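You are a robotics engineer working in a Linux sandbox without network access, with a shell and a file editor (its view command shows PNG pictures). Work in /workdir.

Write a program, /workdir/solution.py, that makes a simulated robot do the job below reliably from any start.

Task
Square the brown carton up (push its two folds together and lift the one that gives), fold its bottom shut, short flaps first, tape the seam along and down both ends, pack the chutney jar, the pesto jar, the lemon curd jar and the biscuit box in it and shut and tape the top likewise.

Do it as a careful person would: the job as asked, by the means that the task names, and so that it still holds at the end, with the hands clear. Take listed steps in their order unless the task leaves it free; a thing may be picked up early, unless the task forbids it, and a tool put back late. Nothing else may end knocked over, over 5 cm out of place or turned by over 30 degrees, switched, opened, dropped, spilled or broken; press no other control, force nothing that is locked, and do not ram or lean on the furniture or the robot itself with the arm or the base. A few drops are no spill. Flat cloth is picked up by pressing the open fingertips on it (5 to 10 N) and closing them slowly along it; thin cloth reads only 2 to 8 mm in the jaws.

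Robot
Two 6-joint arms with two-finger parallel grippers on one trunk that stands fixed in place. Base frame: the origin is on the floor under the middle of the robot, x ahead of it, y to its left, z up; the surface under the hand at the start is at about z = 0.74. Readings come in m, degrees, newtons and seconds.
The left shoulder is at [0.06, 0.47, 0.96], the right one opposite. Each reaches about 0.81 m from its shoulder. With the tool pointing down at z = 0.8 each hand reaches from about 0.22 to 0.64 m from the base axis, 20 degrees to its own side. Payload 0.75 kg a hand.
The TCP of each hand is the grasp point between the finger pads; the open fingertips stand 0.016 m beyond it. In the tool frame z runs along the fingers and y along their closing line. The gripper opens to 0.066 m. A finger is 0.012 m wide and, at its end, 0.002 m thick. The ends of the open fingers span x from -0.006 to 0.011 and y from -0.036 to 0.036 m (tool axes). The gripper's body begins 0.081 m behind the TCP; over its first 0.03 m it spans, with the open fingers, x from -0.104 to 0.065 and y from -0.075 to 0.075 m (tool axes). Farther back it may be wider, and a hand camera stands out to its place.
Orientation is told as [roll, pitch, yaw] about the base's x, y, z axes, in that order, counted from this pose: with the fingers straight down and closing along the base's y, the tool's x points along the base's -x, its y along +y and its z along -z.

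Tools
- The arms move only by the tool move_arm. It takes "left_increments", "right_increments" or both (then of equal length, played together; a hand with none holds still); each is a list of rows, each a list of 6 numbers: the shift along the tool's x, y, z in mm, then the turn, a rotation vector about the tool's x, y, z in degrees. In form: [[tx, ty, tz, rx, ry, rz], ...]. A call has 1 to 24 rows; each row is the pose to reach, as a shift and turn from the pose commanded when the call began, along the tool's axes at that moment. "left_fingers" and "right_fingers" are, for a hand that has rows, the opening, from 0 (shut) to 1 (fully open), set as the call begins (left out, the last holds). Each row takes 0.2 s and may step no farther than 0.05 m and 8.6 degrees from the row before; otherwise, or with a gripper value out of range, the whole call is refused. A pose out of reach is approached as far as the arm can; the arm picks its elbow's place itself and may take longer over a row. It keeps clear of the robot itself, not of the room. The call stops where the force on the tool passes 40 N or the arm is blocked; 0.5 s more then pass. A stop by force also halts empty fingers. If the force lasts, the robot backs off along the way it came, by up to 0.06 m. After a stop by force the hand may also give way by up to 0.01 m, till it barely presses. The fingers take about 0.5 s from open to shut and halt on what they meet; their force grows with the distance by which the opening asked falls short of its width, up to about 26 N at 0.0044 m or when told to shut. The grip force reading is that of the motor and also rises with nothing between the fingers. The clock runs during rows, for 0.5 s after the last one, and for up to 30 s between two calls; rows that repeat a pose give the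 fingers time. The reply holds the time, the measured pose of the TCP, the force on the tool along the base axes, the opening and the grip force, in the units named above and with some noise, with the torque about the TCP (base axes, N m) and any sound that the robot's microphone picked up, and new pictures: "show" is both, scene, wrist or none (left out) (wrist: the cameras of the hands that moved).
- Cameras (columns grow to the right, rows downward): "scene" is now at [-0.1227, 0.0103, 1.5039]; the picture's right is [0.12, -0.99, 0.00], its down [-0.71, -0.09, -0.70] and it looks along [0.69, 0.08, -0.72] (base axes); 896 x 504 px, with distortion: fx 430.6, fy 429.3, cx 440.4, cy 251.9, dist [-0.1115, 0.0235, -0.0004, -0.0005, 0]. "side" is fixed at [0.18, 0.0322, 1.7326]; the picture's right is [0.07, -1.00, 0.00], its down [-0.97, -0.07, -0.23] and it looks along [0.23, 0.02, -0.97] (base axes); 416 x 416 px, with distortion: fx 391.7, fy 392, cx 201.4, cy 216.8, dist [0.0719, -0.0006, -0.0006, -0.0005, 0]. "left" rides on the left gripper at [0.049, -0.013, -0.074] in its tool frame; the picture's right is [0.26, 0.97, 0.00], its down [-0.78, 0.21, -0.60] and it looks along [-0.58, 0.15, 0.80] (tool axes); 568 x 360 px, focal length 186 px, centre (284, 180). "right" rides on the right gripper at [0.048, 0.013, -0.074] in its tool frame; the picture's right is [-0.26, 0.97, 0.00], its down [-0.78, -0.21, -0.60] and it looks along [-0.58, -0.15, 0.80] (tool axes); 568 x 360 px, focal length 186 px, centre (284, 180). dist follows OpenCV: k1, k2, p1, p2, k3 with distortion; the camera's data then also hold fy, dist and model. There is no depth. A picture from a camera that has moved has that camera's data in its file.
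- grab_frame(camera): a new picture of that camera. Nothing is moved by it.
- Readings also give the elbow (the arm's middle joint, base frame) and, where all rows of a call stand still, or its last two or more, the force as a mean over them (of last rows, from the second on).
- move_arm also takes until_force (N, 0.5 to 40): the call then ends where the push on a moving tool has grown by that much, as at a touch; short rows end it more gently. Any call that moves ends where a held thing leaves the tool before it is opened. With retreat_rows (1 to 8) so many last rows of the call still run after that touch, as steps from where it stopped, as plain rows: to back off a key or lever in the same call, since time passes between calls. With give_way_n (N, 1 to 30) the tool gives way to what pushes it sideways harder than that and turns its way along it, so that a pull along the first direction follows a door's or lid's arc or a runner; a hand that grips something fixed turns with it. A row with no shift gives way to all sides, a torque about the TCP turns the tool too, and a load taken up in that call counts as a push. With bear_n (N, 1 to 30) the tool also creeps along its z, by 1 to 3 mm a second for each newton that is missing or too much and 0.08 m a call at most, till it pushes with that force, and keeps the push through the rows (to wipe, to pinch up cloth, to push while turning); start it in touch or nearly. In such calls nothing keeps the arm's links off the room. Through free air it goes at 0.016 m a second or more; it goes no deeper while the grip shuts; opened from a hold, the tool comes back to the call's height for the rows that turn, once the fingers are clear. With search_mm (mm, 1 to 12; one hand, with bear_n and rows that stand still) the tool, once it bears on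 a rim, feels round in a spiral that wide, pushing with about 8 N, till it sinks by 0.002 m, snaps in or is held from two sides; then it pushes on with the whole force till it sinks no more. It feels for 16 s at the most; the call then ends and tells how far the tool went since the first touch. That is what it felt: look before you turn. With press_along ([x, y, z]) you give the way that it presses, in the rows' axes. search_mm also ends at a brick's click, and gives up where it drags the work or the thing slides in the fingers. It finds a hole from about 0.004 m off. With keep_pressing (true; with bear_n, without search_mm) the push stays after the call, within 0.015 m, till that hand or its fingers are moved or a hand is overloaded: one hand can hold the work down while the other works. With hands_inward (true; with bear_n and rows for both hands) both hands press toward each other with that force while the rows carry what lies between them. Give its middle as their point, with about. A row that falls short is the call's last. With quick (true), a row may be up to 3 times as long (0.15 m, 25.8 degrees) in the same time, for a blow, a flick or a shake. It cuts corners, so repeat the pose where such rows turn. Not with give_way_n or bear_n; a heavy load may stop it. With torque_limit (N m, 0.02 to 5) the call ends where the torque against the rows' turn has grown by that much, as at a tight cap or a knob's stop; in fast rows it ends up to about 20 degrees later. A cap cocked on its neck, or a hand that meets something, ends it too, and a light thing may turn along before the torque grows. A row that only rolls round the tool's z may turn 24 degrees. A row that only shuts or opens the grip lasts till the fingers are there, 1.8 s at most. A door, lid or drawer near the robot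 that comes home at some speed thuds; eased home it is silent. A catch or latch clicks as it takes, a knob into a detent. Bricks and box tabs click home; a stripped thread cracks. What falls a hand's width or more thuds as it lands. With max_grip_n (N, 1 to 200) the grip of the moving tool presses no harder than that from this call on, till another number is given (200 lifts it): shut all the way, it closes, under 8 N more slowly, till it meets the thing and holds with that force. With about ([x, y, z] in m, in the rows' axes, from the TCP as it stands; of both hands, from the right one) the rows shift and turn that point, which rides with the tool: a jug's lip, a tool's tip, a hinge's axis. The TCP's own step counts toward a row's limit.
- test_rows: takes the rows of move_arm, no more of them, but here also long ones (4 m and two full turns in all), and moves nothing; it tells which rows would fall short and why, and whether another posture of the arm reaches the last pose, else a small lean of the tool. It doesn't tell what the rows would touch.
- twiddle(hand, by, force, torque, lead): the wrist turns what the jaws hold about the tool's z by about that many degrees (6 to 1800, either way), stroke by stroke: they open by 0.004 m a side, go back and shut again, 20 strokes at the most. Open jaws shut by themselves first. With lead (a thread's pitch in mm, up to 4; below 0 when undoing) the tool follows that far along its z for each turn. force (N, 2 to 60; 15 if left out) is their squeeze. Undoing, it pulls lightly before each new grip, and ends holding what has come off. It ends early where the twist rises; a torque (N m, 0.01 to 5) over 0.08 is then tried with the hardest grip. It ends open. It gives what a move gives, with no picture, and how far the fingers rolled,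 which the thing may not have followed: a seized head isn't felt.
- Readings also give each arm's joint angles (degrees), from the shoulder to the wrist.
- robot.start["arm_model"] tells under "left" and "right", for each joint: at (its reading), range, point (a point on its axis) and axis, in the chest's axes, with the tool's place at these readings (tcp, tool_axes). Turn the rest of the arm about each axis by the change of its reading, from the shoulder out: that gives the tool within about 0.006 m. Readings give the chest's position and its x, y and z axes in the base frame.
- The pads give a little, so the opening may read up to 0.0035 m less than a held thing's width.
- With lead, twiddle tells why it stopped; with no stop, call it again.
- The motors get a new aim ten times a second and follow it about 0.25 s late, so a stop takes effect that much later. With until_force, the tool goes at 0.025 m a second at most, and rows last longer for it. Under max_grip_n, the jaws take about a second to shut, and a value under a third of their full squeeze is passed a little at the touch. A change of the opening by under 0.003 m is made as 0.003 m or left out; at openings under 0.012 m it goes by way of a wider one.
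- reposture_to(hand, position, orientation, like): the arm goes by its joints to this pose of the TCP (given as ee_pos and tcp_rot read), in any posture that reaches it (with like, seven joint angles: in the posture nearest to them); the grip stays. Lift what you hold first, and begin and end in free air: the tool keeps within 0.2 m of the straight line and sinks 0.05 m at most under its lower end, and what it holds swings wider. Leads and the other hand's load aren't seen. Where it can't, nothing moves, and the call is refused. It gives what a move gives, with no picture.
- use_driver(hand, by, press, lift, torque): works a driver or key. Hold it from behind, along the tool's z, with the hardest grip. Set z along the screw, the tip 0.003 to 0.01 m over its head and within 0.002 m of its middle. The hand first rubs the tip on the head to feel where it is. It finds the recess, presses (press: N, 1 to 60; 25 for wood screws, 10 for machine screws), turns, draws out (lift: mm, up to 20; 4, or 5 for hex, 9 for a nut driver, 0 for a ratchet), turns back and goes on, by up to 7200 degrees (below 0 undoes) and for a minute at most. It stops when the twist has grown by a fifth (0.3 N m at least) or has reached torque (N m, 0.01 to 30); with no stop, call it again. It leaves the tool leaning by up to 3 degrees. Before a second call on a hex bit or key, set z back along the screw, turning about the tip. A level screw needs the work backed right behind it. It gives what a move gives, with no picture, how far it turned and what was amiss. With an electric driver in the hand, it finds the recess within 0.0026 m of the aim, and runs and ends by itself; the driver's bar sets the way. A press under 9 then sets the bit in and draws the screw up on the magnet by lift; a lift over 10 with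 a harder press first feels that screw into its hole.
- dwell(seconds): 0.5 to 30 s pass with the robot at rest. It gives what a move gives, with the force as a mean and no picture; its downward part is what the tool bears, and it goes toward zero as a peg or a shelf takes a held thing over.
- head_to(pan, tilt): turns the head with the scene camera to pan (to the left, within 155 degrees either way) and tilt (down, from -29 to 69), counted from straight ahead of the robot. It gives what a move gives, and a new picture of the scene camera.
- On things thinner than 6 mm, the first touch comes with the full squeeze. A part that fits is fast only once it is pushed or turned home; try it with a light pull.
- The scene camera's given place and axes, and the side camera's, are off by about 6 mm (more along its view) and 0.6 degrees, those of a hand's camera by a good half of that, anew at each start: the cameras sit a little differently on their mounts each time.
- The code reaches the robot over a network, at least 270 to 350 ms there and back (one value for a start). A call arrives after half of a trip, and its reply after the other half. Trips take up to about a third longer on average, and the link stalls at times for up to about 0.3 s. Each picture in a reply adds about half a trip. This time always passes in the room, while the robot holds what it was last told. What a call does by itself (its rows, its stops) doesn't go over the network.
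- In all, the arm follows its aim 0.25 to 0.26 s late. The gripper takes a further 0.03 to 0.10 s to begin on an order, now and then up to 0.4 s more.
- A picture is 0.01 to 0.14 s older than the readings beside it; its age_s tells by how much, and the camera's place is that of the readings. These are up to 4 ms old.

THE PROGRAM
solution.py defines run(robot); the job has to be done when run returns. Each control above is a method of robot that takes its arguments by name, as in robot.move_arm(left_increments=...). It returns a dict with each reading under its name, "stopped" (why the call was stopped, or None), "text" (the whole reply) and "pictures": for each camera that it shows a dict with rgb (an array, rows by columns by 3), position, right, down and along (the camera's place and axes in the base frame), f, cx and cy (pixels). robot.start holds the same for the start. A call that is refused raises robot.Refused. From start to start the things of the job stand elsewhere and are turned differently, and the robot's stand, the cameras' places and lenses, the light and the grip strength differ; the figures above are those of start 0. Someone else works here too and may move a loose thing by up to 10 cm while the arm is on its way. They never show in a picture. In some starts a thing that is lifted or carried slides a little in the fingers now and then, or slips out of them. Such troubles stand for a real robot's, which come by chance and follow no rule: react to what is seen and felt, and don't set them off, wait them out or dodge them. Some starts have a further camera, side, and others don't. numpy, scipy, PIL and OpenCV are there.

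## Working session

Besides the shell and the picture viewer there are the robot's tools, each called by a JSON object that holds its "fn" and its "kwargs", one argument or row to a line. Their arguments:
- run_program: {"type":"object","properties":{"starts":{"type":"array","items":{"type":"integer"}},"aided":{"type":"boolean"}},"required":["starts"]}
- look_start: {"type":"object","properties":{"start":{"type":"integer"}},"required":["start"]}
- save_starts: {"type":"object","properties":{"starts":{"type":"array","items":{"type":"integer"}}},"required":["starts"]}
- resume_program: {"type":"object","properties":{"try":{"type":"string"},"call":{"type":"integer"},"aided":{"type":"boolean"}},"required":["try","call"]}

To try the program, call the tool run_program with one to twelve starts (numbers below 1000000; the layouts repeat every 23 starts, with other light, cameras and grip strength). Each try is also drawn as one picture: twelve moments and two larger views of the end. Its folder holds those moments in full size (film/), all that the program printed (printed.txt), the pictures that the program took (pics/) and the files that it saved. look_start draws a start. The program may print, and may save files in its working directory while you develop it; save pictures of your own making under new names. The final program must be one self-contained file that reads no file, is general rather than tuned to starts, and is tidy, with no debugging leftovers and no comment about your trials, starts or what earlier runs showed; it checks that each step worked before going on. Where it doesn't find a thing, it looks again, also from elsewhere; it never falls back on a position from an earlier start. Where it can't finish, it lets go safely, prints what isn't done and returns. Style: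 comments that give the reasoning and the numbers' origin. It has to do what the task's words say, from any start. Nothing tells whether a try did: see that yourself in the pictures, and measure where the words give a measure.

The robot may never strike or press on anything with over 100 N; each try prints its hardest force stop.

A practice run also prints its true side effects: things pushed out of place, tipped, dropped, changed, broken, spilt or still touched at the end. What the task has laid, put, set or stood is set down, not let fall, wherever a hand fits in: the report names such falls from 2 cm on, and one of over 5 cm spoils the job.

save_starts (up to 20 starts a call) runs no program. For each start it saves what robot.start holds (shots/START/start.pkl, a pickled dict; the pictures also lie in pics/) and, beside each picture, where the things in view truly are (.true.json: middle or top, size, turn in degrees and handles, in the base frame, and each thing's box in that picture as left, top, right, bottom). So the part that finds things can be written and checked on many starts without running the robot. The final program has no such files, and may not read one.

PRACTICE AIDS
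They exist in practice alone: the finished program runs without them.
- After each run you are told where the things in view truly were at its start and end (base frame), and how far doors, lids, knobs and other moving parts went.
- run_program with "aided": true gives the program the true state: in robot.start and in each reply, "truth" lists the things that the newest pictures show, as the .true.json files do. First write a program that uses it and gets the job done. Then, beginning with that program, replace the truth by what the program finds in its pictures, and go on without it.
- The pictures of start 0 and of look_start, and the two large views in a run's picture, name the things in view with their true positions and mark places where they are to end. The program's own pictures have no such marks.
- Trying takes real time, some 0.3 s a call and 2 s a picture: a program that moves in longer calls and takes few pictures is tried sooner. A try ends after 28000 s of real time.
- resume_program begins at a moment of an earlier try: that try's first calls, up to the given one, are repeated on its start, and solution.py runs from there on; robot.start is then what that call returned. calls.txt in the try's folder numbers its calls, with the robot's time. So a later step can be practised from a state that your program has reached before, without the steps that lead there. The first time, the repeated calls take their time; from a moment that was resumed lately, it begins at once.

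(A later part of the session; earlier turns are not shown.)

```bash
cd /workdir && ./TR 111_start62 207 262; ./TR 111_start57 144 152
```

```text
209 fold_short_flaps:1494 r(450 -88 1021) lag(1 0 0) F(-10 -10 -6)
210 fold_short_flaps:1494 l(292 -18 1015) lag(4 1 3) F(-1 8 -2)
212 fold_short_flaps:1497 l(292 -19 967) lag(3 1 0) F(1 -1 4) r(450 -89 968) lag(0 1 4) F(2 3 2)
213 fold_short_flaps:1497 l(298 -17 965) lag(-2 -1 2) F(0 -4 2) r(452 -87 974) lag(-1 -0 -3) F(-11 -9 -4)
214 fold_short_flaps:1498 l(321 -19 958) lag(-7 -4 2) F(-4 10 0) r(432 -81 967) lag(2 -1 1) F(14 12 3)
215 fold_short_flaps:1498 l(330 -28 952) lag(-1 -1 -2) F(-5 9 5) r(422 -80 961) lag(-3 3 -2) F(7 2 1)
216 fold_short_flaps:1498 l(335 -32 946) lag(0 1 -3) F(-6 10 7) r(416 -78 956) lag(-5 4 -3) F(12 8 6)
217 fold_short_flaps:1498 l(337 -36 941) lag(4 3 -8) F(-4 1 15) r(410 -79 950) lag(-9 8 -3) F(13 8 5)
218 fold_short_flaps:1498 l(338 -40 938) lag(6 6 -14) F(-7 8 20) r(405 -79 943) lag(-10 10 -6) F(10 4 7)
219 fold_short_flaps:1498 l(337 -39 945) lag(1 -0 -5) F(-1 2 -2) r(410 -80 953) lag(-4 1 -8) F(0 -1 -2)
220 fold_short_flaps:1498 l(342 -40 935) lag(3 5 -15) F(-3 -3 17) r(401 -75 941) lag(-8 7 -6) F(-1 -6 2)
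221 fold_short_flaps:1498 l(340 -41 943) lag(1 2 -6) F(0 3 -3) r(406 -77 951) lag(-4 1 -8) F(-1 -3 -3)
222 fold_short_flaps:1498 l(345 -34 919) lag(1 -0 -2) F(0 -2 8) r(397 -72 939) lag(-4 4 -8) F(3 1 4)
223 fold_short_flaps:1498 l(347 -32 913) lag(-1 -2 2) F(0 -1 6) r(392 -71 925) lag(-2 3 -5) F(3 3 6)
224 fold_short_flaps:1498 l(347 -31 913) lag(-1 -3 2) F(0 -2 6) r(392 -70 919) lag(-1 2 -3) F(2 2 8)
226 fold_short_flaps:1511 l(270 -4 1025) lag(2 0 0) F(1 0 -5)
227 fold_short_flaps:1512 r(391 -71 910) lag(-1 3 3) F(-2 -3 5)
228 fold_short_flaps:1513 l(271 117 1065) lag(1 0 -0) F(1 -7 1)
229 fold_short_flaps:1514 l(298 270 1068) lag(1 -0 -3) F(-2 2 -5)
231 fold_left_flap:1551 l(453 68 1019) lag(-1 -1 0) F(-10 4 0)
232 fold_left_flap:1552 l(438 39 969) lag(2 1 -0) F(1 -0 2)
233 fold_left_flap:1552 l(440 40 966) lag(0 -1 3) F(-5 3 1)
234 fold_left_flap:1553 l(428 22 968) lag(7 7 4) F(-3 3 -2)
235 fold_left_flap:1553 l(425 11 974) lag(5 4 3) F(-4 4 -1)
236 fold_left_flap:1553 l(424 4 974) lag(1 0 3) F(-7 6 0)
237 fold_left_flap:1553 l(421 -4 974) lag(-0 -1 3) F(-9 10 1)
238 fold_left_flap:1553 l(420 -11 972) lag(-3 -4 2) F(-8 11 3)
239 fold_left_flap:1553 l(418 -19 969) lag(-5 -5 -1) F(-8 10 5)
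240 fold_left_flap:1553 l(415 -29 964) lag(-6 -3 -2) F(-7 10 6)
241 fold_left_flap:1553 l(416 -34 961) lag(-9 -6 -7) F(-7 14 10)
242 fold_left_flap:1553 l(419 -36 960) lag(-14 -9 -14) F(-7 16 15)
244 let_go:2121 l(422 -34 960) lag(-4 -2 -0) F(-2 3 2) r(392 -75 907) lag(1 0 0) F(1 0 0)
245 let_go:2124 l(437 11 1017) lag(0 -1 -0) F(0 -1 -5) r(393 -74 1003) lag(1 0 1) F(-9 -9 -4)
246 let_go:2127 l(298 270 1066) lag(1 -0 -1) F(6 -4 3)
247 let_go:2127 r(299 -269 1065) lag(-1 -1 1) F(5 5 3)
252 check_tape:1811 r(566 -197 965) lag(0 -0 -0) F(-12 -9 -3)
254 check_tape:1813 r(298 -270 1065) lag(0 1 1) F(5 4 2)
256 hold_seam:1601 l(349 -28 1002) lag(2 1 -0) F(-4 8 -1)
257 hold_seam:1602 l(346 -39 1001) lag(4 8 -30) F(-4 -0 24)
258 hold_seam:1602 l(345 -40 1001) lag(5 9 -29) F(-5 -0 36) g64.1
259 hold_seam:1603 l(342 -55 1002) lag(-0 3 -74) F(1 1 4)
260 let_go:2121 l(340 -55 1005) lag(2 0 -3) F(3 -6 -0) r(297 -271 1065) lag(0 -0 -1) F(1 0 -2)
261 let_go:2127 l(292 270 1065) lag(6 -0 1) F(4 -3 1)

144 open_tube:1231 l(375 -16 896) lag(-1 -0 0) F(1 -1 -5) r(483 -380 919) lag(0 1 2) F(-1 0 -4)
145 open_tube:1234 l(298 268 1064) lag(1 2 2) F(6 -5 2)
147 lift_tube:1264 r(292 -326 909) lag(1 -1 1) F(5 5 -1) g42.8
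149 lift_tube:1267 r(293 -327 834) lag(0 -1 -0) F(1 0 2) g42.8
150 lift_tube:1267 r(294 -329 833) lag(-0 0 0) F(2 0 3) g42.8
151 lift_tube:1268 r(306 -322 817) lag(23 4 -13) F(2 2 4) g42.8
152 let_go:2121 l(296 271 1067) lag(0 -1 -3) F(2 -2 -2) r(307 -323 818) lag(-1 0 -0) F(-0 0 0) g42.8
```

```bash
cd /workdir && cat dev/hooks.py; ls runs/111_start62 runs/111_start62/pics | head -80 | tr '\n' ' '
```

```text
# ======================= development hooks =======================
import builtins,pickle,os,glob,sys,traceback,time as _time
np.set_printoptions(precision=4, suppress=True, linewidth=200)
_log=open('log.txt','a') if os.path.exists('.link') else None
def log(*a):
    builtins.print(*a,file=_log,flush=True) if _log else builtins.print(*a)
A=vec
def ii(v,k=1): return '('+' '.join('%.0f'%(x*k) for x in v)+')'
def true_carton(T,top=False):
    g=lambda n:T.get('brown carton '+n)
    c=T['brown carton']; new=c.get('at',0)
    fresh=lambda n:g(n) is not None and g(n).get('at',0)>=new-3
    w=[n for n in('left wall','back wall','right wall') if fresh(n)] or ['left wall']
    up=unit(A(*g(w[0])['axis'])); corner=g(w[0])['now']; corner=180-corner if w[0]=='back wall' else corner
    for n,sg in(('back bottom',1),('front top',1),('back top',-1),('front bottom',-1)):
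        if fresh(n+' flap'): a=A(*g(n+' flap')['axis'])*sg; break
    else: a=heading(c['yaw'])
    a=unit(a-(a@up)*up); ax=np.column_stack([a,np.cross(up,a),up])
    ang=lambda e:[(g(n+' '+e+' flap') or {}).get('now',0) for n in('right','left','back','front')]
    C=Carton(np.zeros(3),ax,corner,ang('bottom'),ang('top')); C.centre=A(*c['centre'])-C.wall(LEFT)[0]
    if top or (top is None and up[2]<-.5):
        C=Carton(C.centre,ax*(-1,1,-1),180-corner,C.lower[[1,0,2,3]],C.upper[[1,0,2,3]])
    return C
def cstr(C): return '%s yaw %.0f tilt %.0f c%.0f u%s'%(ii(C.centre,1000),bearing(C.along),np.degrees(np.arccos(min(1,abs(C.up[2])))),C.corner,ii(C.upper))+(' l'+ii(C.lower) if np.abs(C.lower).max()>4 and np.abs(C.lower-90).max()>4 else '')
_Body=Body
class Body(_Body):
    def __init__(s,robot):
        _Body.__init__(s,robot); s.n=0; s.T={}; s.time=0; s.note(robot.start)
    def note(s,r):
        for t in r.get('truth') or []: s.T[t['name']]=dict(t,at=s.n)
        s.time=r.get('time_s',s.time)
        if r.get('stopped'): log('STOPPED',s.n,r['stopped'][:110],where())
        ex=[l for l in r['text'].split('\n') if l and not l.startswith(('left_','right_','chest','head pan','time_s','taken','left joints allow','right joints allow','stops so far','stopped in'))]
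        if ex: log('  [%d]'%s.n,' | '.join(ex)[:200])
    def call(s,name,**k):
        r=_Body.call(s,name,**k); s.n+=1; s.note(r)
        if name=='move_arm': _trace.write('%d %s %s\n'%(s.n,where(),' '.join('%s%s lag%s F%s g%.1f q5 %.0f'%(a.name[0],ii(a.pose[0]+a.pose[1]@a.nose,1000),ii(a.lag,1000),ii(a.force),a.gap*1000,a.joints[4]) for a in s.arms if a.name+'_increments' in k))); _trace.flush()
        if name=='move_arm' and s.T and where().split(':')[0] in WATCH:
            w=where(); s.call('grab_frame',camera='scene'); o='      T '+cstr(true_carton(s.T,None)).replace('tilt 0 ','').split(' l(')[0] if 'brown carton' in s.T else ''
            if s.right.nose[0]>.05: o+=gun_truth(s)
            _trace.write(o+'\n')
        return r
WATCH=()
def gun_truth(b):
    t=b.T.get('red tape gun'); R=b.right
    if not t or t['at']<b.n-1 or not t.get('handles'): return ' gun?'
    c=A(*t['centre']); h=A(*t['handles'][0]); Gm=R.pose[1]@GUN_AXES
    d0=Gm@unit(A(.093,.018,0)); d=unit(c-h); ax=np.cross(d0,d); Gt=turn(ax,np.degrees(np.arcsin(np.linalg.norm(ax))))@Gm
    r=c+Gt@A(.141,-.0505,0); C=true_carton(b.T,None); F=squared(C).axes; top=C.centre+Z*(HEIGHT/2+BOARD/2)
    r0=R.pose[0]+R.pose[1]@ROLLER; rg=R.goal[0]+R.goal[1]@ROLLER; phi=lambda G:np.degrees(np.arctan2(-G[2,0],-G[:,0]@F[:,0]))
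    if not hasattr(b,'shift'): b.shift=b.job.carton.centre-C.centre
    r0=r0-b.shift; rg=rg-b.shift; dt=R.pose[1].T@d
    return ' | roller%s read%s goal%s phi %.0f %.0f %.0f tool%s seat %.1f %.1f'%(ii((r-top)@F,1000),ii((r0-top)@F,1000),ii((rg-top)@F,1000),phi(Gt),phi(Gm),phi(R.goal[1]@GUN_AXES),ii((r-r0)@R.pose[1]@GUN_AXES,1000),np.degrees(np.arctan2(dt[2],dt[0])),np.degrees(np.arcsin(dt[1])))
_trace=open('trace.txt' if _log else os.devnull,'a')
def where():
    f=sys._getframe(2)
    while f and f.f_code.co_name in('call','send','move','place','settle','grip','travel','feel','note','locate','look','fit','reposture','peek','roll','bend','push_short_flaps','push_flap'): f=f.f_back
    return '%s:%d'%(f.f_code.co_name,f.f_lineno) if f else ''
_Eyes=Eyes
class Eyes(_Eyes):
    def look(s,camera='scene'):
        v=_Eyes.look(s,camera); v.n=s.body.n; return v
    def fit(s,carton,doubt,views,*a,**k):
        before=pickle.dumps((carton.__dict__,doubt,[(v.n,v.camera,v.joints) for v in views],s.errors,a,k))
        r=_Eyes.fit(s,carton,doubt,views,*a,**k); s.shares=r[1]; s.fits=getattr(s,'fits',0)+1
        with open('fits.pkl' if _log else os.devnull,'ab') as f: pickle.dump((s.body.n,before,s.body.T),f)
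        return r
_Job=Job
class Job(_Job):
    def __init__(s,robot):
        _Job.__init__(s,robot); s.hist={}; s.body.job=s
    def locate(s,*a,**k):
        s.eyes.fits=0
        try: C=_Job.locate(s,*a,**k)
        except Failed: s.compare(None); raise
        s.body.__dict__.pop('shift',0); s.compare(C); return C
    def compare(s,C):
        b=s.body; o='#%d %s sh%s%s'%(b.n,where(),ii(s.eyes.shares,100),' x%d'%s.eyes.fits if s.eyes.fits>1 else '')
        if 'brown carton' in b.T:
            t=true_carton(b.T,None); o+=' T '+cstr(t)
            if C: o+=' | d%s r%s c%.0f u%s'%(ii(C.centre-t.centre,1000),ii(rotvec(C.axes@t.axes.T)),C.corner-t.corner,ii(C.upper-t.upper))
        elif C: o+=' E '+cstr(C)
        log(o)
    def peek(s,tag=''):
        """the truth alone"""
        b=s.body
        if b.T: b.call('grab_frame',camera='scene')
        if 'brown carton' in b.T: log('#%d %s %s T %s'%(b.n,where(),tag,cstr(true_carton(b.T,None))))
    def mark(s,tag):
        b=s.body; own={k:(v.__dict__ if isinstance(v,_Carton) else [t.__dict__ for t in v] if k=='packed' else v) for k,v in s.__dict__.items() if k not in('body','eyes','hist')}
        s.hist[tag]=pickle.dumps(dict(n=b.n,T=b.T,own=own,errors=s.eyes.errors,left=b.left.__dict__,right=b.right.__dict__))
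        if _log: pickle.dump(s.hist,open('hist.pkl','wb'))
        log('== %s call %d t %.0f'%(tag,b.n,b.time))
    def restore(s,run,tag):
        b=s.body; s.hist=pickle.load(open(glob.glob('/workdir/runs/%s/hist.pkl'%run)[0],'rb')); st=pickle.loads(s.hist[tag])
        b.n=st['n']; b.T=st['T']; s.eyes.errors=st['errors']; s.__dict__.update(st['own'])
        if s.carton: s.carton=Carton(*[s.carton[k] for k in('centre','axes','corner','upper','lower')])
        s.packed=[Thing(t['top'],t['way']) for t in s.packed]
        for a in b.arms: a.__dict__.update(st[a.name])
_Carton=Carton
def dev(robot,steps,resume=None):
    """resume=(run, name of the step to begin with)"""
    job=Job(robot); names=[s.__name__ for s in steps]; names=[n+"'"*names[:i].count(n) for i,n in enumerate(names)]
    if resume: job.restore(*resume)
    try:
        for name,step in list(zip(names,steps))[names.index(resume[1]) if resume else 0:]:
            job.mark(name); step(job)
        job.mark('end'); job.peek('end')
    except Exception as e:
        log('FAILED',job.body.n,repr(e),*['%s:%d'%(f.name,f.lineno) for f in traceback.extract_tb(e.__traceback__)[1:]]); job.peek('failed')
    job.body.call('head_to',pan=150,tilt=-25)
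    return job

_take_gun=take_gun
def take_gun(job):
    global GUN_AXES,ROLLER
    GUN_AXES,ROLLER=seated(SEAT); _take_gun(job); b=job.body
    if b.T:
        b.call('grab_frame',camera='right'); b.call('grab_frame',camera='scene'); log('#%d gun'%(b.n-1),gun_truth(b)[-40:],'gap %.1f'%(b.right.gap*1000))
GUN_AXES,ROLLER=seated(SEAT)
_find_seat=find_seat
def find_seat(job,seat):
    global GUN_AXES,ROLLER
    b=job.body; r=_find_seat(job,seat)
    log('#%d seat %s dz %s'%(b.n,r and round(r,1),r and round((seat-r)*3.5)),gun_truth(b)[-40:] if b.T else '')
    if r: GUN_AXES,ROLLER=seated(r)
    return r
def taped(view,start,along,across,length,f=taped):
    c=view.strip(start,along,across,length); c=c.reshape(-1,20,141,3)[:,6:14].mean(1); a=abs(np.arange(141)-70)
    log('  tape #%d'%view.n,ii(np.linalg.norm(c[:,(a>=8)&(a<=18)].mean(1)-c[:,(a>=30)&(a<=42)].mean(1),axis=1),100)); return f(view,start,along,across,length)
runs/111_start62: calls.txt film film.png fits.pkl hist.pkl log.txt pics printed.txt solution.py trace.txt  runs/111_start62/pics: 000_left.json 000_left.png 000_right.json 000_right.png 000_scene.json 000_scene.png 000_side.json 000_side.png 003_scene.json 003_scene.png 005_scene.json 005_scene.png 006_scene.json 006_scene.png 007_scene.json 007_scene.png 008_scene.json 008_scene.png 009_scene.json 009_scene.png 014_scene.json 014_scene.png 031_scene.json 031_scene.png 036_scene.json 036_scene.png 053_scene.json 053_scene.png 054_scene.json 054_scene.png 055_scene.json 055_scene.png 057_left.json 057_left.png 060_left.json 060_left.png 063_left.json 063_left.png 065_left.json 065_left.png 069_left.json 069_left.png 072_left.json 072_left.png 075_left.json 075_left.png 081_right.json 081_right.png 085_right.json 085_right.png 087_right.json 087_right.png 090_right.json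 090_right.png 092_right.json 092_right.png 095_right.json 095_right.png 098_right.json 098_right.png 101_scene.json 101_scene.png 105_scene.json 105_scene.png 106_scene.json 106_scene.png 107_scene.json 
```

```bash
cd /workdir && W=200 ./L 111_start62 "^#(18[0-9]|19[0-9]|2[0-9][0-9]|30[0-9]|31[0-9]) " ; W=260 ./L 111_start57 "^#14|\[15[01]\]|\[164"; grep -n "^151\|^150" runs/111_start57/calls.txt | cut -c1-400
```

```text
---- 111_start62
#187 set_down:1337 sh(96) T (386 -45 866) yaw 160 tilt 0 c82 u(0 -1 -1 -4) | d(-0 -0 -1) r(-0 0 0) c-0 u(1 1 -0 1)
#188 seal:1819 sh(96) T (386 -45 866) yaw 160 tilt 0 c82 u(0 -1 -1 -4) | d(-0 -0 -1) r(-0 0 -0) c-0 u(1 1 -1 1)
#190 take_flaps:1420 sh(96) T (386 -45 866) yaw 160 tilt 0 c82 u(0 -1 -1 -4) | d(0 -0 -1) r(-0 0 -0) c-0 u(0 1 -0 1)
#199 take_flaps:1420 sh(87) T (389 -46 866) yaw 161 tilt 0 c81 u(0 15 -1 -4) | d(0 -0 -1) r(-0 0 0) c-1 u(0 1 -0 0)
#207 loosen_short_flaps:1448 sh(88) T (393 -50 866) yaw 161 tilt 0 c80 u(15 15 -4 -4) | d(1 -1 -1) r(-0 0 0) c-1 u(3 2 13 1)
#208 fold_short_flaps:1490 sh(89) T (393 -50 866) yaw 161 tilt 0 c80 u(15 15 -4 -4) | d(2 -1 -2) r(-0 0 0) c-1 u(3 2 14 1)
#211 check_unmoved:1410 sh(88) T (393 -50 866) yaw 161 tilt 0 c80 u(15 15 -4 -4) | d(2 -0 -2) r(-0 0 0) c0 u(3 1 15 1)
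#225 fold_short_flaps:1499 sh(77) T (396 -63 866) yaw 157 tilt 0 c87 u(103 86 -4 -8) | d(1 -0 -1) r(-0 0 0) c1 u(-3 2 14 1)
#230 fold_left_flap:1541 sh(82) T (395 -64 866) yaw 157 tilt 0 c87 u(94 95 -4 -8) | d(1 -0 -2) r(-0 -0 0) c-0 u(-4 -4 13 0)
#243 fold_left_flap:1554 sh(84) T (396 -73 866) yaw 157 tilt 0 c87 u(96 96 -4 38) l(1 -1 5 -2) | d(-0 -0 -2) r(1 -0 0) c-0 u(-6 -5 13 26)
#249 seal:1819 sh(86) T (396 -73 866) yaw 157 tilt 0 c88 u(72 88 -4 16) | d(2 -1 -3) r(0 0 1) c-0 u(18 -3 91 76)
#250 check_tape:1806 sh(84) T (396 -73 866) yaw 157 tilt 0 c88 u(72 88 -4 16) | d(2 -1 -3) r(0 0 0) c-0 u(18 2 94 75)
#255 hold_seam:1590 sh(84) T (396 -73 866) yaw 157 tilt 0 c88 u(72 88 -4 16) | d(3 -1 -4) r(0 1 0) c-0 u(18 -0 92 76)
#266 seal:1819 sh(89) T (392 -98 866) yaw 158 tilt 0 c88 u(72 88 -4 16) l(-1 -0 6 -6) | d(3 1 -4) r(0 1 1) c-1 u(18 -8 90 77)
#267 check_tape:1806 sh(88) T (392 -98 866) yaw 158 tilt 0 c88 u(72 88 -4 16) l(-1 -0 6 -6) | d(3 1 -4) r(0 1 1) c-1 u(18 2 94 75)
#272 hold_seam:1590 sh(88) T (392 -98 866) yaw 158 tilt 0 c88 u(72 88 -4 16) l(-1 -0 6 -6) | d(3 1 -4) r(0 1 1) c-1 u(18 -0 93 77)
#283 seal:1819 sh(90) T (384 -135 866) yaw 163 tilt 0 c91 u(82 76 -4 15) l(-1 -0 6 -4) | d(3 -2 -5) r(0 1 0) c0 u(-26 -28 0 -1)
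#284 loosen_short_flaps:1448 sh(89) T (384 -135 866) yaw 163 tilt 0 c91 u(82 76 -4 15) l(-1 -0 6 -4) | d(3 -2 -6) r(0 1 0) c0 u(-25 -28 0 -1)
#285 fold_short_flaps:1490 sh(90) T (384 -135 866) yaw 163 tilt 0 c91 u(82 76 -4 15) l(-1 -0 6 -4) | d(4 -2 -6) r(0 1 0) c0 u(-25 -29 0 -1)
#290 check_unmoved:1410 sh(23 5 16) x3 T (384 -135 866) yaw 163 tilt 0 c91 u(82 76 -4 15) l(-1 -0 6 -4) | d(4 -2 -6) r(0 1 0) c0 u(-25 -28 -0 -0)
#298 fold_short_flaps:1499 sh(89) T (383 -136 866) yaw 163 tilt 0 c91 u(105 96 -4 15) l(-1 -0 7 -4) | d(4 -2 -6) r(-0 -0 0) c1 u(-5 -7 0 -1)
#303 fold_left_flap:1541 sh(92) T (383 -137 866) yaw 163 tilt 0 c91 u(97 99 -4 15) l(-1 -0 7 -4) | d(4 -1 -6) r(0 -0 0) c1 u(-2 -10 0 -1)
#316 fold_left_flap:1554 sh(91) T (383 -141 866) yaw 163 tilt 0 c89 u(98 100 -4 65) l(-1 -0 10 -5) | d(4 -1 -7) r(0 -0 0) c1 u(-4 -12 0 -1)
14:35
---- 111_start57
#146 open_tube:1222 sh(100) T (399 -212 779) yaw -77 tilt 90 c28 u(0 0 0 0) | d(-2 -0 -0) r(0 0 0) c0 u(-0 0 1 0)
#148 lift_tube:1265 sh(100) T (399 -212 779) yaw -77 tilt 90 c28 u(0 0 0 0) | d(-3 -0 -0) r(0 0 0) c1 u(0 1 2 0)
  [151] right hand out of reach, approached as far as the arm can: row 4 (row 4: the arm would meet the robot's body; short by 0.011 m and 5.0 degrees)
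  [164] right hand out of reach, approached as far as the arm can: row 4 (row 4: the arm would meet the robot's body; short by 0.011 m and 5.0 degrees)
14:35
150:150 260.7 s move_arm
151:151 262.3 s move_arm
```

```bash
cd /workdir && cat dev/fit.py; cat dev/pic.py; sed -n 1,400p src/b_vision.py
```

```text
"""fit.py RUN index[,index] : replay logged fits"""
exec(open('/workdir/dev/dry.py').read())
import json
_v=open('/workdir/dev/vis.py').read(); exec(_v[_v.index('def loadpic'):_v.index('def true_carton')]); exec(_v[_v.index('def draw'):_v.index('def campose')])
def fits(run):
    d=glob.glob('/workdir/runs/'+run+'*')[0]; f=open(d+'/fits.pkl','rb'); o=[]
    while 1:
        try: o.append(pickle.load(f))
        except EOFError: return d,o
def load(run,k=None,n=None):
    d,F=fits(run); n,b,T=F[k] if n is None else [f for f in F if f[0]==n][0]; c,doubt,vs,errors,a,kw=pickle.loads(b)
    grabs=[int(l.split()[0]) for l in open(d+'/calls.txt') if 'grab' in l or 'head_to' in l]; pics=[p for p in sorted(glob.glob(d+'/pics/*.png')) if not os.path.basename(p).startswith('000')]
    E=_Eyes(None); E.errors=errors; views=[]
    for m,cam,q in vs:
        arm=Arm(cam) if cam!='scene' else None
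        if arm: arm.told_joints=q
        off=int(open(d+'/calls.txt').readline().split()[0])
        v=View(loadpic(pics[grabs.index(m)]),cam,arm); v.pose=v.corrected(errors[cam]); views.append(v)
    return E,Carton(*[c[x] for x in('centre','axes','corner','upper','lower')]),doubt,views,a,kw,T
if __name__=='__main__':
    ims=[]
    for spec in sys.argv[1:]:
        run,k=spec.split(':'); E,C,doubt,views,a,kw,T=load(run,n=int(k[1:])) if k[0]=='#' else load(run,int(k))
        R,sh=E.fit(C,doubt,views,*a,**kw); print(spec,'guess',cstr(C),'\n  fit',cstr(R),sh,'\n  true',cstr(true_carton(T,None)) if 'brown carton' in T else '')
        ims+=[draw(v,R,2,(250,120,700,440)) if v.camera=='scene' else cv2.resize(draw(v,R,2),None,fx=.79,fy=.79) for v in views[:int(os.environ.get('V',1))]]
    sheet(ims,2)
"""pic.py RUN:call[:cam] ... -> v/m.png ; env CROP, SC, COLS. Picture of that call (log numbering)."""
import sys,glob,os,re,json
from PIL import Image,ImageDraw
crop=tuple(map(int,os.environ.get('CROP','280,130,620,400').split(','))); sc=float(os.environ.get('SC',1.5)); cols=int(os.environ.get('COLS',3))
ims=[]
for a in sys.argv[1:]:
    run,ns=a.split(':'); d='/workdir/runs/'+run
    calls=[l for l in open(d+'/calls.txt') if re.match(r'\s*\d+',l)]
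    ns_=[int(l.split()[0]) for l in calls if 'grab_frame' in l or 'head_to' in l]
    fs=[f for f in sorted(glob.glob(d+'/pics/*.png'),key=lambda f:int(os.path.basename(f).split('_')[0])) if not os.path.basename(f).startswith('000')]
    pics=list(zip(ns_[::-1],fs[::-1]))
    for n in map(int,ns.split(',')):
        t,f=min(pics,key=lambda p:abs(p[0]-n-.4))
        im=Image.open(f).convert('RGB'); k=sc
        if 'scene' in f: im=im.crop(crop)
        else: k=sc*(crop[2]-crop[0])/im.width
        im=im.resize((int(im.width*k),int(im.height*k)),Image.LANCZOS); ImageDraw.Draw(im).text((3,3),'%s #%d %s'%(run,n,os.path.basename(f)[:-4]),fill=(0,0,255)); ims.append(im)
w=max(i.width for i in ims);h=max(i.height for i in ims)
W=Image.new('RGB',(w*min(cols,len(ims)),h*((len(ims)+cols-1)//cols)))
for k,i in enumerate(ims): W.paste(i,(k%cols*w,k//cols*h))
W.save('/workdir/v/m.png'); print(W.size)


# ----------------------------------------------------------------------------
# The carton: a parallelogram of four walls with a flap at either end of each.
# ----------------------------------------------------------------------------
TABLE = 0.74
LENGTH, WIDTH, HEIGHT, FLAP, BOARD = 0.2, 0.15, 0.101, 0.074, 0.0035
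NEAR, FAR, RIGHT, LEFT = range(4)  # the sides of the standing carton, as the robot sees them
SLOT = 0.003  # a flap is this much shorter than its wall at either end


class Carton:
    """`axes` are the long walls' direction, the one across them and the tube's axis.

    `corner` is the angle between the walls, 90 being square.  `upper` and `lower` hold the flaps'
    angles, by side: 0 in line with the wall, 90 shut.
    """

    def __init__(self, centre, axes, corner=90.0, upper=0.0, lower=0.0):
        self.centre, self.axes, self.corner = centre, axes, corner
        self.upper, self.lower = np.ones(4) * upper, np.ones(4) * lower
        self.along, self.side, self.up = axes.T

    def changed(self, by):
        """by: as changes() gives it.  A change of the corner leaves the left wall where it is."""
        axes, corner = spin(by[3:6]) @ self.axes, self.corner + by[6]
        centre = self.centre + by[:3] + axes @ (heading(corner) - heading(self.corner)) * WIDTH / 2
        return Carton(centre, axes, corner, self.upper + by[7:11], self.lower + by[11:])

    def but(self, **parts):
        return Carton(**{name: getattr(self, name) for name in ("centre", "axes", "corner", "upper", "lower")} | parts)

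    def carried(self, start, end):
        """The carton after the hand that holds it has gone from the pose `start` to the pose `end`."""
        change = end[1] @ start[1].T
        return self.but(centre=end[0] + change @ (self.centre - start[0]), axes=change @ self.axes)

    @property
    def mouth(self):
        """The middle between the upper short flaps' creases."""
        return self.centre + self.up * (HEIGHT / 2 - BOARD)

    @property
    def lid(self):
        """The middle of the shut upper flaps' outer face."""
        return self.centre + self.up * (HEIGHT + BOARD) / 2

    def wall(self, side):
        """Middle of the board, outward direction and half the length of a wall."""
        short = self.axes @ heading(self.corner)
        offset, outward, half = ((self.along * LENGTH / 2, np.cross(short, self.up), WIDTH / 2) if side < RIGHT
                                 else (short * WIDTH / 2, self.side, LENGTH / 2))
        sign = -1 if side % 2 else 1
        return self.centre + (offset + outward * BOARD / 2) * sign, outward * sign, half

    def crease(self, side, end=1):
        """Middle of a flap's crease and the direction out of the box.  Short flaps fold one board lower."""
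        middle, outward, _ = self.wall(side)
        return middle + self.up * end * (HEIGHT / 2 - BOARD * (side < RIGHT)), outward

    def boards(self):
        """Middles, axes (length, height, thickness) and half sizes of the twelve boards."""
        middles, axes, halves = [], [], []
        for side in range(4):
            middle, outward, half = self.wall(side)
            length = np.cross(self.up, outward)
            middles.append(middle)
            axes.append([length, self.up, outward])
            halves.append([half, HEIGHT / 2 - BOARD * (side < RIGHT), BOARD / 2])
            for end, angle in ((1, self.upper[side]), (-1, self.lower[side])):
                s, c = np.sin(np.radians(angle)), np.cos(np.radians(angle))
                flap = self.up * end * c - outward * s
                middles.append(middle + self.up * end * halves[side * 3][1] + flap * (FLAP / 2 + 0.001))
                axes.append([length, flap, outward * c + self.up * end * s])
                halves.append([half - SLOT, FLAP / 2, BOARD / 2])
        return np.array(middles), np.array(axes), np.array(halves)


def lying(origin, across, corner=2.0):
    """The carton on its left wall, whose middle is over `origin`; at 2 degrees it is flat, as it comes."""
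    axes = np.column_stack([across, Z, np.cross(across, Z)])
    return Carton(flat(origin) + Z * (TABLE + BOARD) + axes @ heading(corner) * WIDTH / 2, axes, corner)


def standing(place, along, shut=False):
    """The square carton on the edges of its lower flaps, or on its shut bottom."""
    height = TABLE + HEIGHT / 2 + (BOARD / 2 if shut else FLAP + 0.001)
    return Carton(flat(place) + Z * height, np.column_stack([along, np.cross(Z, along), Z]), lower=90.0 * shut)


def changes(shift=0.0, height=0.0, tilt=0.0, yaw=0.0, corner=0.0, upper=0.0, lower=0.0):
    """A carton's 15 freedoms (m and degrees), as a change or as how far each is in doubt."""
    return np.r_[np.ones(2) * shift, height, tilt, tilt, yaw, corner, np.ones(4) * upper, np.ones(4) * lower]


def board_points(boards, which, local):
    middles, axes, halves = boards
    return middles[which] + np.einsum("nij,ni->nj", axes[which], local * halves[which])


def first_hit(boards, eye, rays):
    """In lengths of each ray, where it first meets a board; infinite if nowhere."""
    middles, axes, halves = boards
    start = np.einsum("bij,bj->bi", axes, eye - middles)
    slope = np.einsum("bij,nj->nbi", axes, rays) + 1e-12
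    ends = (-halves - start) / slope, (halves - start) / slope
    enter, leave = np.minimum(*ends).max(2), np.maximum(*ends).min(2)
    return np.where((enter < leave) & (enter > 0), enter, np.inf).min(1)


# ----------------------------------------------------------------------------
# Pictures.
# ----------------------------------------------------------------------------
class View:
    """One picture, with its camera's pose: `axes` has the picture's right, down and along as columns."""

    def __init__(self, picture, camera, arm=None):
        self.camera, self.arm, self.joints = camera, arm, arm and arm.told_joints
        rgb = cv2.GaussianBlur(np.asarray(picture["rgb"], np.float32), (0, 0), 0.7)
        # Table and walls are nearly white: scaled to a grey of 180, they take out cast and exposure.
        pale = rgb[(rgb[..., 2] > 100) & (rgb[..., 0] < 1.45 * rgb[..., 2])]
        self.rgb = rgb * 180 / (np.median(pale, 0) if len(pale) > 3000 else np.float32((185, 172, 152)))
        self.focus = vec(picture["f"], picture.get("fy", picture["f"]))
        self.middle = vec(picture["cx"], picture["cy"]) - 0.5
        self.lens = vec(*picture.get("dist", [0] * 5))
        axes = np.column_stack([picture["right"], picture["down"], picture["along"]])
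        self.told = self.pose = vec(*picture["position"]), Rotation.from_matrix(axes).as_matrix()

    def corrected(self, errors):
        """The camera's pose, given the shift and turn of its mount and then its arm's joint offsets."""
        eye, axes = self.arm.corrected(self.told, self.joints, errors[6:]) if self.arm else self.told
        return eye + axes @ errors[:3], axes @ spin(errors[3:6])

    def project(self, points, pose=None):
        eye, axes = pose or self.pose
        local = (np.atleast_2d(points) - eye) @ axes
        x, y = np.clip(local[:, :2] / np.maximum(local[:, 2:], 1e-3), -2, 2).T
        k1, k2, p1, p2, k3 = self.lens
        r = x * x + y * y
        radial = 1 + r * (k1 + r * (k2 + r * k3))
        return np.column_stack([x * radial + 2 * p1 * x * y + p2 * (r + 2 * x * x),
                                y * radial + 2 * p2 * x * y + p1 * (r + 2 * y * y)]) * self.focus + self.middle

    def rays(self, pixels):
        plain = (np.reshape(pixels, (-1, 1, 2)) - self.middle) / self.focus
        plain = cv2.undistortPoints(plain, np.eye(3), self.lens).reshape(-1, 2)
        return np.column_stack([plain, np.ones(len(plain))]) @ self.pose[1].T

    def at_height(self, pixels, z):
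        eye, rays = self.pose[0], self.rays(pixels)
        return eye + rays * (z - eye[2]) / rays[:, 2:]

    def sample(self, image, pixels):
        """Values of `image` at an array of pixels; not a number outside the picture."""
        maps = np.asarray(pixels, np.float32)
        return cv2.remap(image, maps[..., 0], maps[..., 1], cv2.INTER_LINEAR, borderValue=(np.nan,) * 3)

    def strip(self, start, along, across, length):
        """Logarithms of the colours on a flat strip 140 mm wide, at 1 mm a pixel."""
        rows, columns = np.mgrid[0:round(length * 1000), -70:71][..., None] / 1000
        points = start + rows * along + columns * across
        return np.log(np.nan_to_num(self.sample(self.rgb, self.project(points.reshape(-1, 3)).reshape(len(rows), -1, 2))) + 6)

    def outline(self, boards):
        """Points of the boards' edges that lie against the background, and the outward way in the picture."""
        middles, axes, halves = boards
        which, local, tangent, outward = [], [], [], []
        for board in range(len(middles)):
            for run, across in ((0, 1), (1, 0)):
                count = int(halves[board, run] / 0.003)
                for sign in (1, -1):
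                    points = np.zeros((count, 3))
                    points[:, run], points[:, across] = (np.arange(count) + 0.5) / count * 2 - 1, sign
                    which += [board] * count
                    local.append(points)
                    tangent += [axes[board, run]] * count
                    outward += [axes[board, across] * sign] * count
        which, local, tangent, outward = np.array(which), np.vstack(local), np.array(tangent), np.array(outward)
        eye = self.pose[0]
        away = np.cross(tangent, board_points(boards, which, local) - eye)
        away *= (np.sign((away * outward).sum(1)) / np.linalg.norm(away, axis=1))[:, None]
        local[:, 2] = np.sign((away * axes[which, 2]).sum(1))  # of a board's two faces, the one that shows outermost
        points = board_points(boards, which, local)
        pixels = self.project(points)
        run = self.project(points + tangent * 0.001) - pixels
        normals = run[:, ::-1] * (1, -1) / (np.linalg.norm(run, axis=1, keepdims=True) + 1e-9)
        normals *= np.sign(((self.project(points + away * 0.001) - pixels) * normals).sum(1))[:, None]
        depth = (points - eye) @ self.pose[1][:, 2]
        keep = (depth > 0.03) & (pixels > 3).all(1) & (pixels < np.array(self.rgb.shape[1::-1]) - 4).all(1)
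        for beyond in (0.5, 2.5, 5):
            rays = points + away * (depth * beyond / self.focus[0])[:, None] - eye
            keep[keep] = np.isinf(first_hit(boards, eye, rays[keep]))
        return which[keep], local[keep], pixels[keep], normals[keep]

    def edges(self, pixels, normals, reach):
        """How far along its normal each point is from a step from brown to paler, how clear that is, and
        whether something black is at the point.

        The step is sought in the blue channel, in which card and table differ most.  It needs brown on
        its inner side, which leaves out the black robot.
        """
        if not len(pixels):
            return np.zeros(0), np.zeros(0), np.zeros(0, bool)
        steps = np.arange(-reach - 6, reach + 7)
        lines = pixels[:, None] + normals[:, None] * steps[:, None]
        aside = normals[:, None, ::-1] * (1, -1)
        red, _, blue = np.moveaxis(sum(self.sample(self.rgb, lines + aside * k) for k in (-1, 0, 1)) / 3, 2, 0)
        tint = np.log((red + 6) / (blue + 6))

        def shifted(values, by):
            return values[:, 6 + by:values.shape[1] - 6 + by]

        rise = shifted(blue, 1) - shifted(blue, -1)
        brown = np.fmax.reduce([shifted(tint, k) for k in (-2, -3, -4, -6)])
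        paler = np.clip((brown - shifted(tint, 3) - 0.12) / 0.15, 0, 1) * (brown > 0.25)
        clear = np.nan_to_num(np.clip(rise / (shifted(blue, 2) + 10) / 0.25, 0, 1) * paler)
        rise = np.nan_to_num(rise)
        peak = (rise >= np.roll(rise, 1, 1)) & (rise > np.roll(rise, -1, 1))
        peak[:, [0, -1]] = False
        best = np.argmax(clear * peak * np.exp(-(steps[6:-6] / reach) ** 2), 1)
        rows = np.arange(len(best))
        before, here, after = (rise[rows, np.clip(best + k, 0, 2 * reach)] for k in (-1, 0, 1))
        fine = np.clip((before - after) / (2 * (before - 2 * here + after) - 1e-6), -0.5, 0.5)
        black = (red < 75) & (tint < 0.25)
        return best - reach + fine, (clear * peak)[rows, best], black[:, reach + 2:reach + 11].any(1)

    def brown(self):
        """1 where the picture has the colour of card, -1 where not, 0 where the black robot may hide it."""
        red, green, blue = np.moveaxis(np.log(self.rgb + 6), 2, 0)
        tint = red - blue
        card = (tint > 0.27) & (tint < 0.9) & (red - green > 0.28 * tint) & (red - green < 0.6 * tint)
        return np.where(card, 1, np.where(self.rgb.max(2) < 75, 0, -1)).astype(np.float32)

    def silhouette(self, boards):
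        mask = np.zeros(self.rgb.shape[:2], np.uint8)
        corners = np.array(list(itertools.product((-1, 1), repeat=3)))
        for board in range(len(boards[0])):
            pixels = self.project(board_points(boards, np.full(8, board), corners))
            cv2.fillConvexPoly(mask, cv2.convexHull(np.round(pixels).astype(np.int32)), 1)
        return mask

    def search(self, carton, span, swing):
        """The carton, moved by up to `span` pixels and `swing` degrees, where it covers the most brown."""
        brown, found = np.pad(self.brown(), span, constant_values=-1), []
        for yaw in np.arange(-swing, swing + 1, 5):
            guess = carton.changed(changes(yaw=yaw))
            for reach in (span, 8):  # the second round takes out what perspective has changed
                mask = self.silhouette(guess.boards())
                x, y, w, h = cv2.boundingRect(mask)
                window = brown[y + span - reach:y + span + reach + h, x + span - reach:x + span + reach + w]
                cover = cv2.matchTemplate(window, mask[y:y + h, x:x + w].astype(np.float32), cv2.TM_CCORR)
                _, score, _, best = cv2.minMaxLoc(cover)
                there = self.at_height(self.project(guess.centre) + best - reach, guess.centre[2])[0]
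                guess = guess.changed(changes(shift=(there - guess.centre)[:2]))
            found.append((score, guess))
        return max(found, key=lambda entry: entry[0])[1]


class Eyes:
    """The cameras, with what is known of their errors."""

    # Doubt in a mount (m, degrees; twice as much along the view) and in the joints' readings, as the robot's
    # description gives it, and what calibration leaves over in a single picture.
    SCENE_DOUBT = vec(0.006, 0.006, 0.01, 0.6, 0.6, 0.6, 0, 0, 0, 0, 0, 0)
    HAND_DOUBT = vec(0.003, 0.003, 0.006, 0.35, 0.35, 0.35, 1.0, 0.5, 0.5, 2.5, 1.5, 2.5)
    SLACK = np.repeat((0.001, 0.2, 0), (3, 3, 6))

    def __init__(self, body):
        self.body = body
        self.errors = {camera: np.zeros(12) for camera in ("scene", "left", "right")}

    def look(self, camera="scene"):
        picture = self.body.call("grab_frame", camera=camera)["pictures"][camera]
        view = View(picture, camera, getattr(self.body, camera, None))
        view.pose = view.corrected(self.errors[camera])
        return view

    def fit(self, carton, doubt, views, reaches=(14, 10, 7, 5, 4, 3), learn=False):
        """Bring the carton's outline onto the edges in the pictures; with `learn`, the cameras' errors too.

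        Returns the carton and, for each picture, the share of its unhidden outline that lies on an edge.
        """
        cameras = list(self.errors)
        scale = np.concatenate([doubt, self.SCENE_DOUBT * learn, *[self.HAND_DOUBT * learn] * 2,
                                *(self.SLACK * (1 if view.arm else 0.3) for view in views)])
        state = np.zeros(len(scale))  # in units of the doubt, so that its own weight is 1
        for reach in reaches:
            now = state * scale
            boards = carton.changed(now[:15]).boards()
            nudged = {i: carton.changed(now[:15] + np.eye(15)[i] * doubt * 0.01).boards() for i in np.flatnonzero(doubt)}
            slopes, misses, weights, shares = [], [], [], []
            for index, view in enumerate(views):
                own, slack = 15 + 12 * cameras.index(view.camera), 51 + 12 * index
                errors = self.errors[view.camera] + now[own:own + 12] + now[slack:slack + 12]
                view.pose = view.corrected(errors)
                which, local, pixels, normals = view.outline(boards)
                points = board_points(boards, which, local)
                slope = np.zeros((len(points), len(scale)))
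                for i, other in nudged.items():
                    slope[:, i] = ((view.project(board_points(other, which, local)) - pixels) * normals).sum(1) * 100
                for first, i in itertools.product((own, slack), range(12)):
                    if scale[first + i]:
                        pose = view.corrected(errors + np.eye(12)[i] * scale[first + i] * 0.01)
                        slope[:, first + i] = ((view.project(points, pose) - pixels) * normals).sum(1) * 100
                miss, clear, hidden = view.edges(pixels, normals, reach)
                slopes.append(slope), misses.append(miss), weights.append(clear)
                shares.append(((clear > 0.3) & (abs(miss) < 1.5)).sum() / ((clear > 0.3) | ~hidden).sum().clip(30))
            slope, miss, clear = map(np.concatenate, (slopes, misses, weights))
            step = np.zeros(len(scale))
            for noise in reach / vec(1, 2, 4, 6):  # edges that disagree with the rest count less and less
                weighted = slope.T * clear / (noise ** 2 + (miss - slope @ step) ** 2) / 4
                step = np.linalg.solve(weighted @ slope + np.eye(len(scale)), weighted @ miss - state)
            state += step
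        for index, camera in enumerate(cameras):
            self.errors[camera] = self.errors[camera] + (state * scale)[15 + 12 * index:27 + 12 * index]
        return carton.changed((state * scale)[:15]), np.array(shares)
```

```bash
cd /workdir && python3 dev/fit.py 111_start62:#207 111_start62:#230 111_start62:#243 111_start62:#249
```

```text
111_start62:#207 guess (389 -47 865) yaw 161 tilt 0 c80 u(18 16 -1 -3) 
  fit (394 -50 865) yaw 162 tilt 0 c80 u(18 16 9 -3) [0.875] 
  true (393 -50 866) yaw 161 tilt 0 c80 u(15 15 -4 -4)
111_start62:#230 guess (397 -63 865) yaw 157 tilt 0 c89 u(90 90 10 -7) 
  fit (396 -65 864) yaw 157 tilt 0 c87 u(90 91 9 -8) [0.82] 
  true (395 -64 866) yaw 157 tilt 0 c87 u(94 95 -4 -8)
111_start62:#243 guess (396 -65 864) yaw 157 tilt 0 c87 u(90 91 9 64) 
  fit (396 -73 864) yaw 157 tilt 1 c87 u(90 91 9 64) [0.839] 
  true (396 -73 866) yaw 157 tilt 0 c87 u(96 96 -4 38) l(1 -1 5 -2)
111_start62:#249 guess (397 -74 863) yaw 158 tilt 0 c88 u(90 87 86 92) 
  fit (398 -74 863) yaw 158 tilt 0 c87 u(90 85 87 92) [0.862] 
  true (396 -73 866) yaw 157 tilt 0 c88 u(72 88 -4 16)
```

View /workdir/v/m.png

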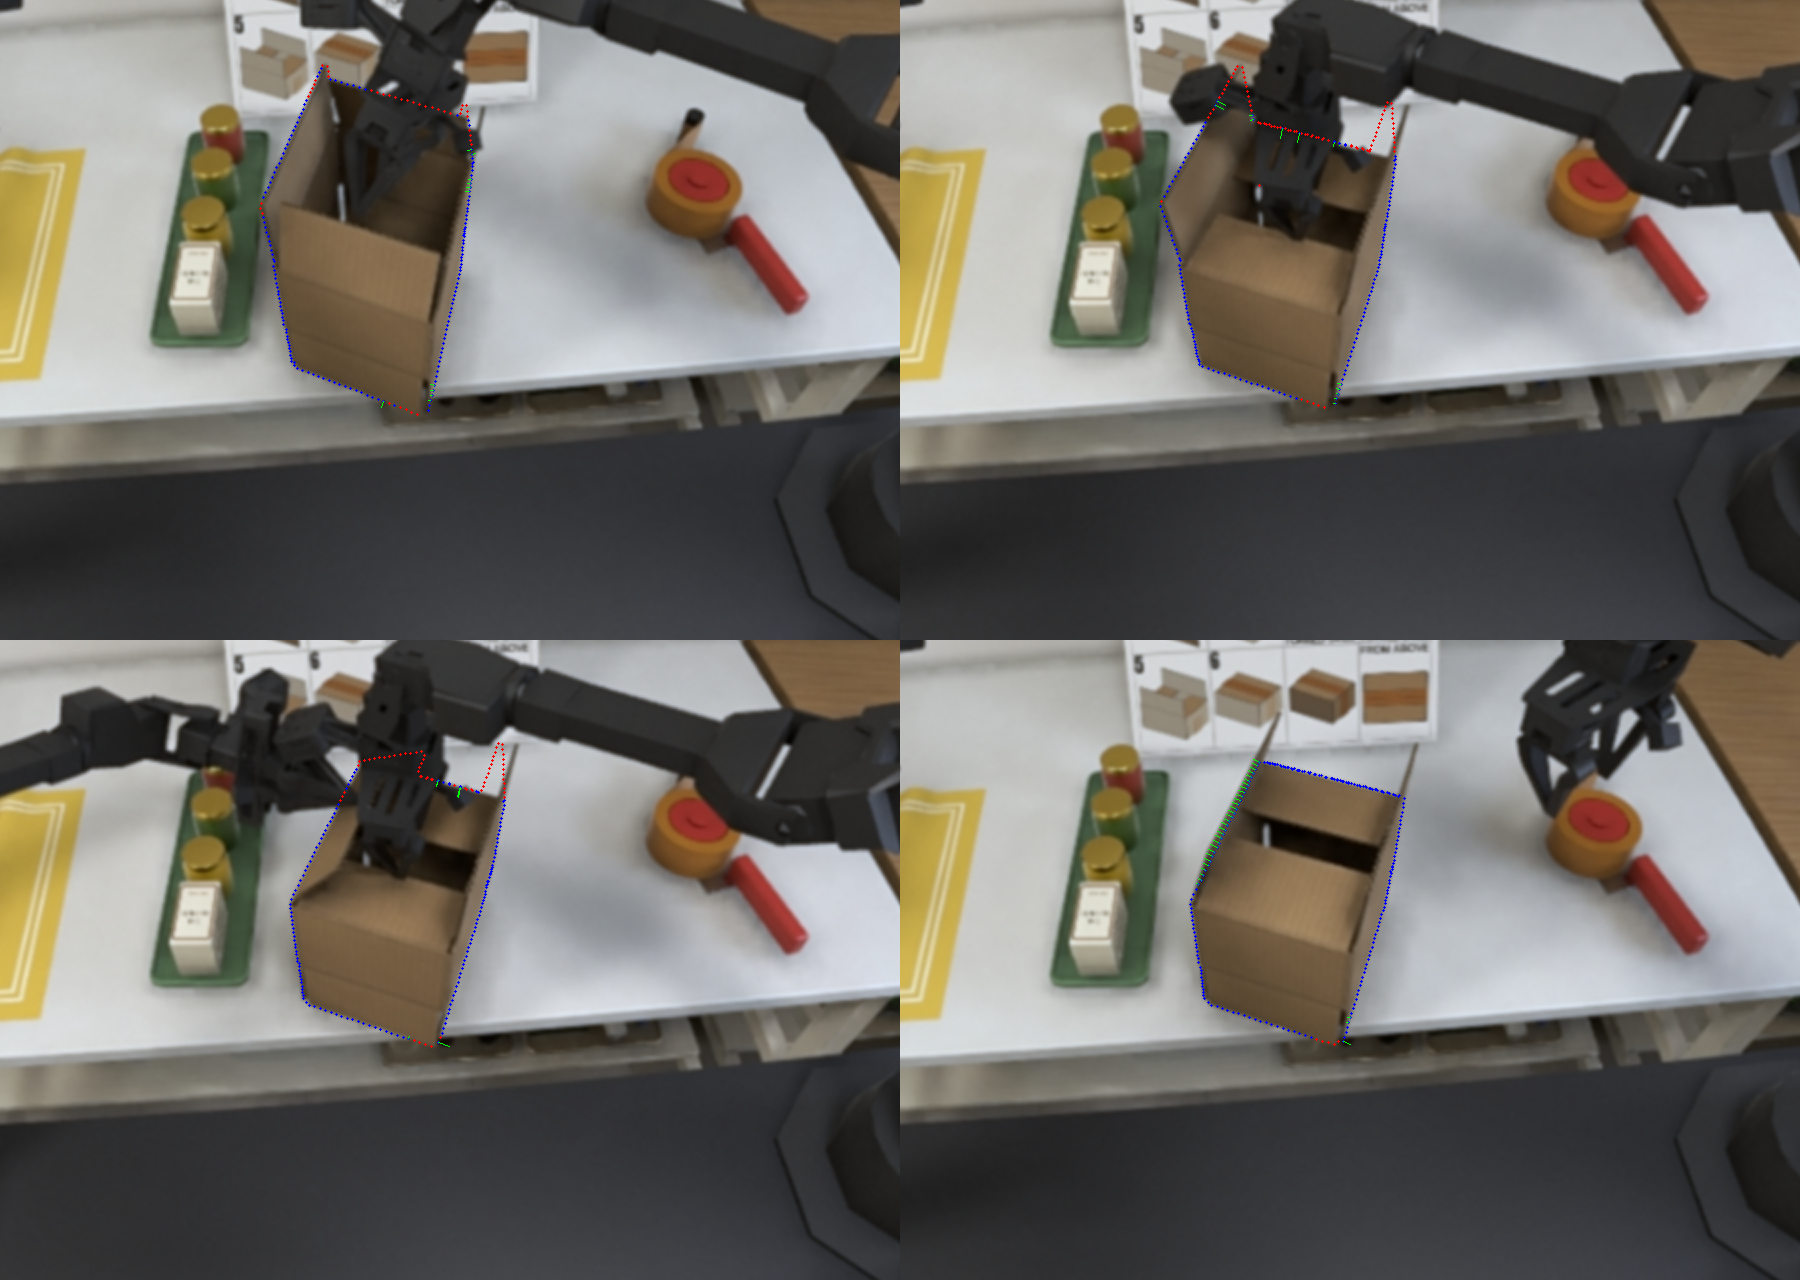

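```bash
cd /workdir && CROP=350,130,530,280 SC=4 COLS=3 python3 dev/pic.py 111_start62:230,243,316
```

```text
(2160, 600)
```

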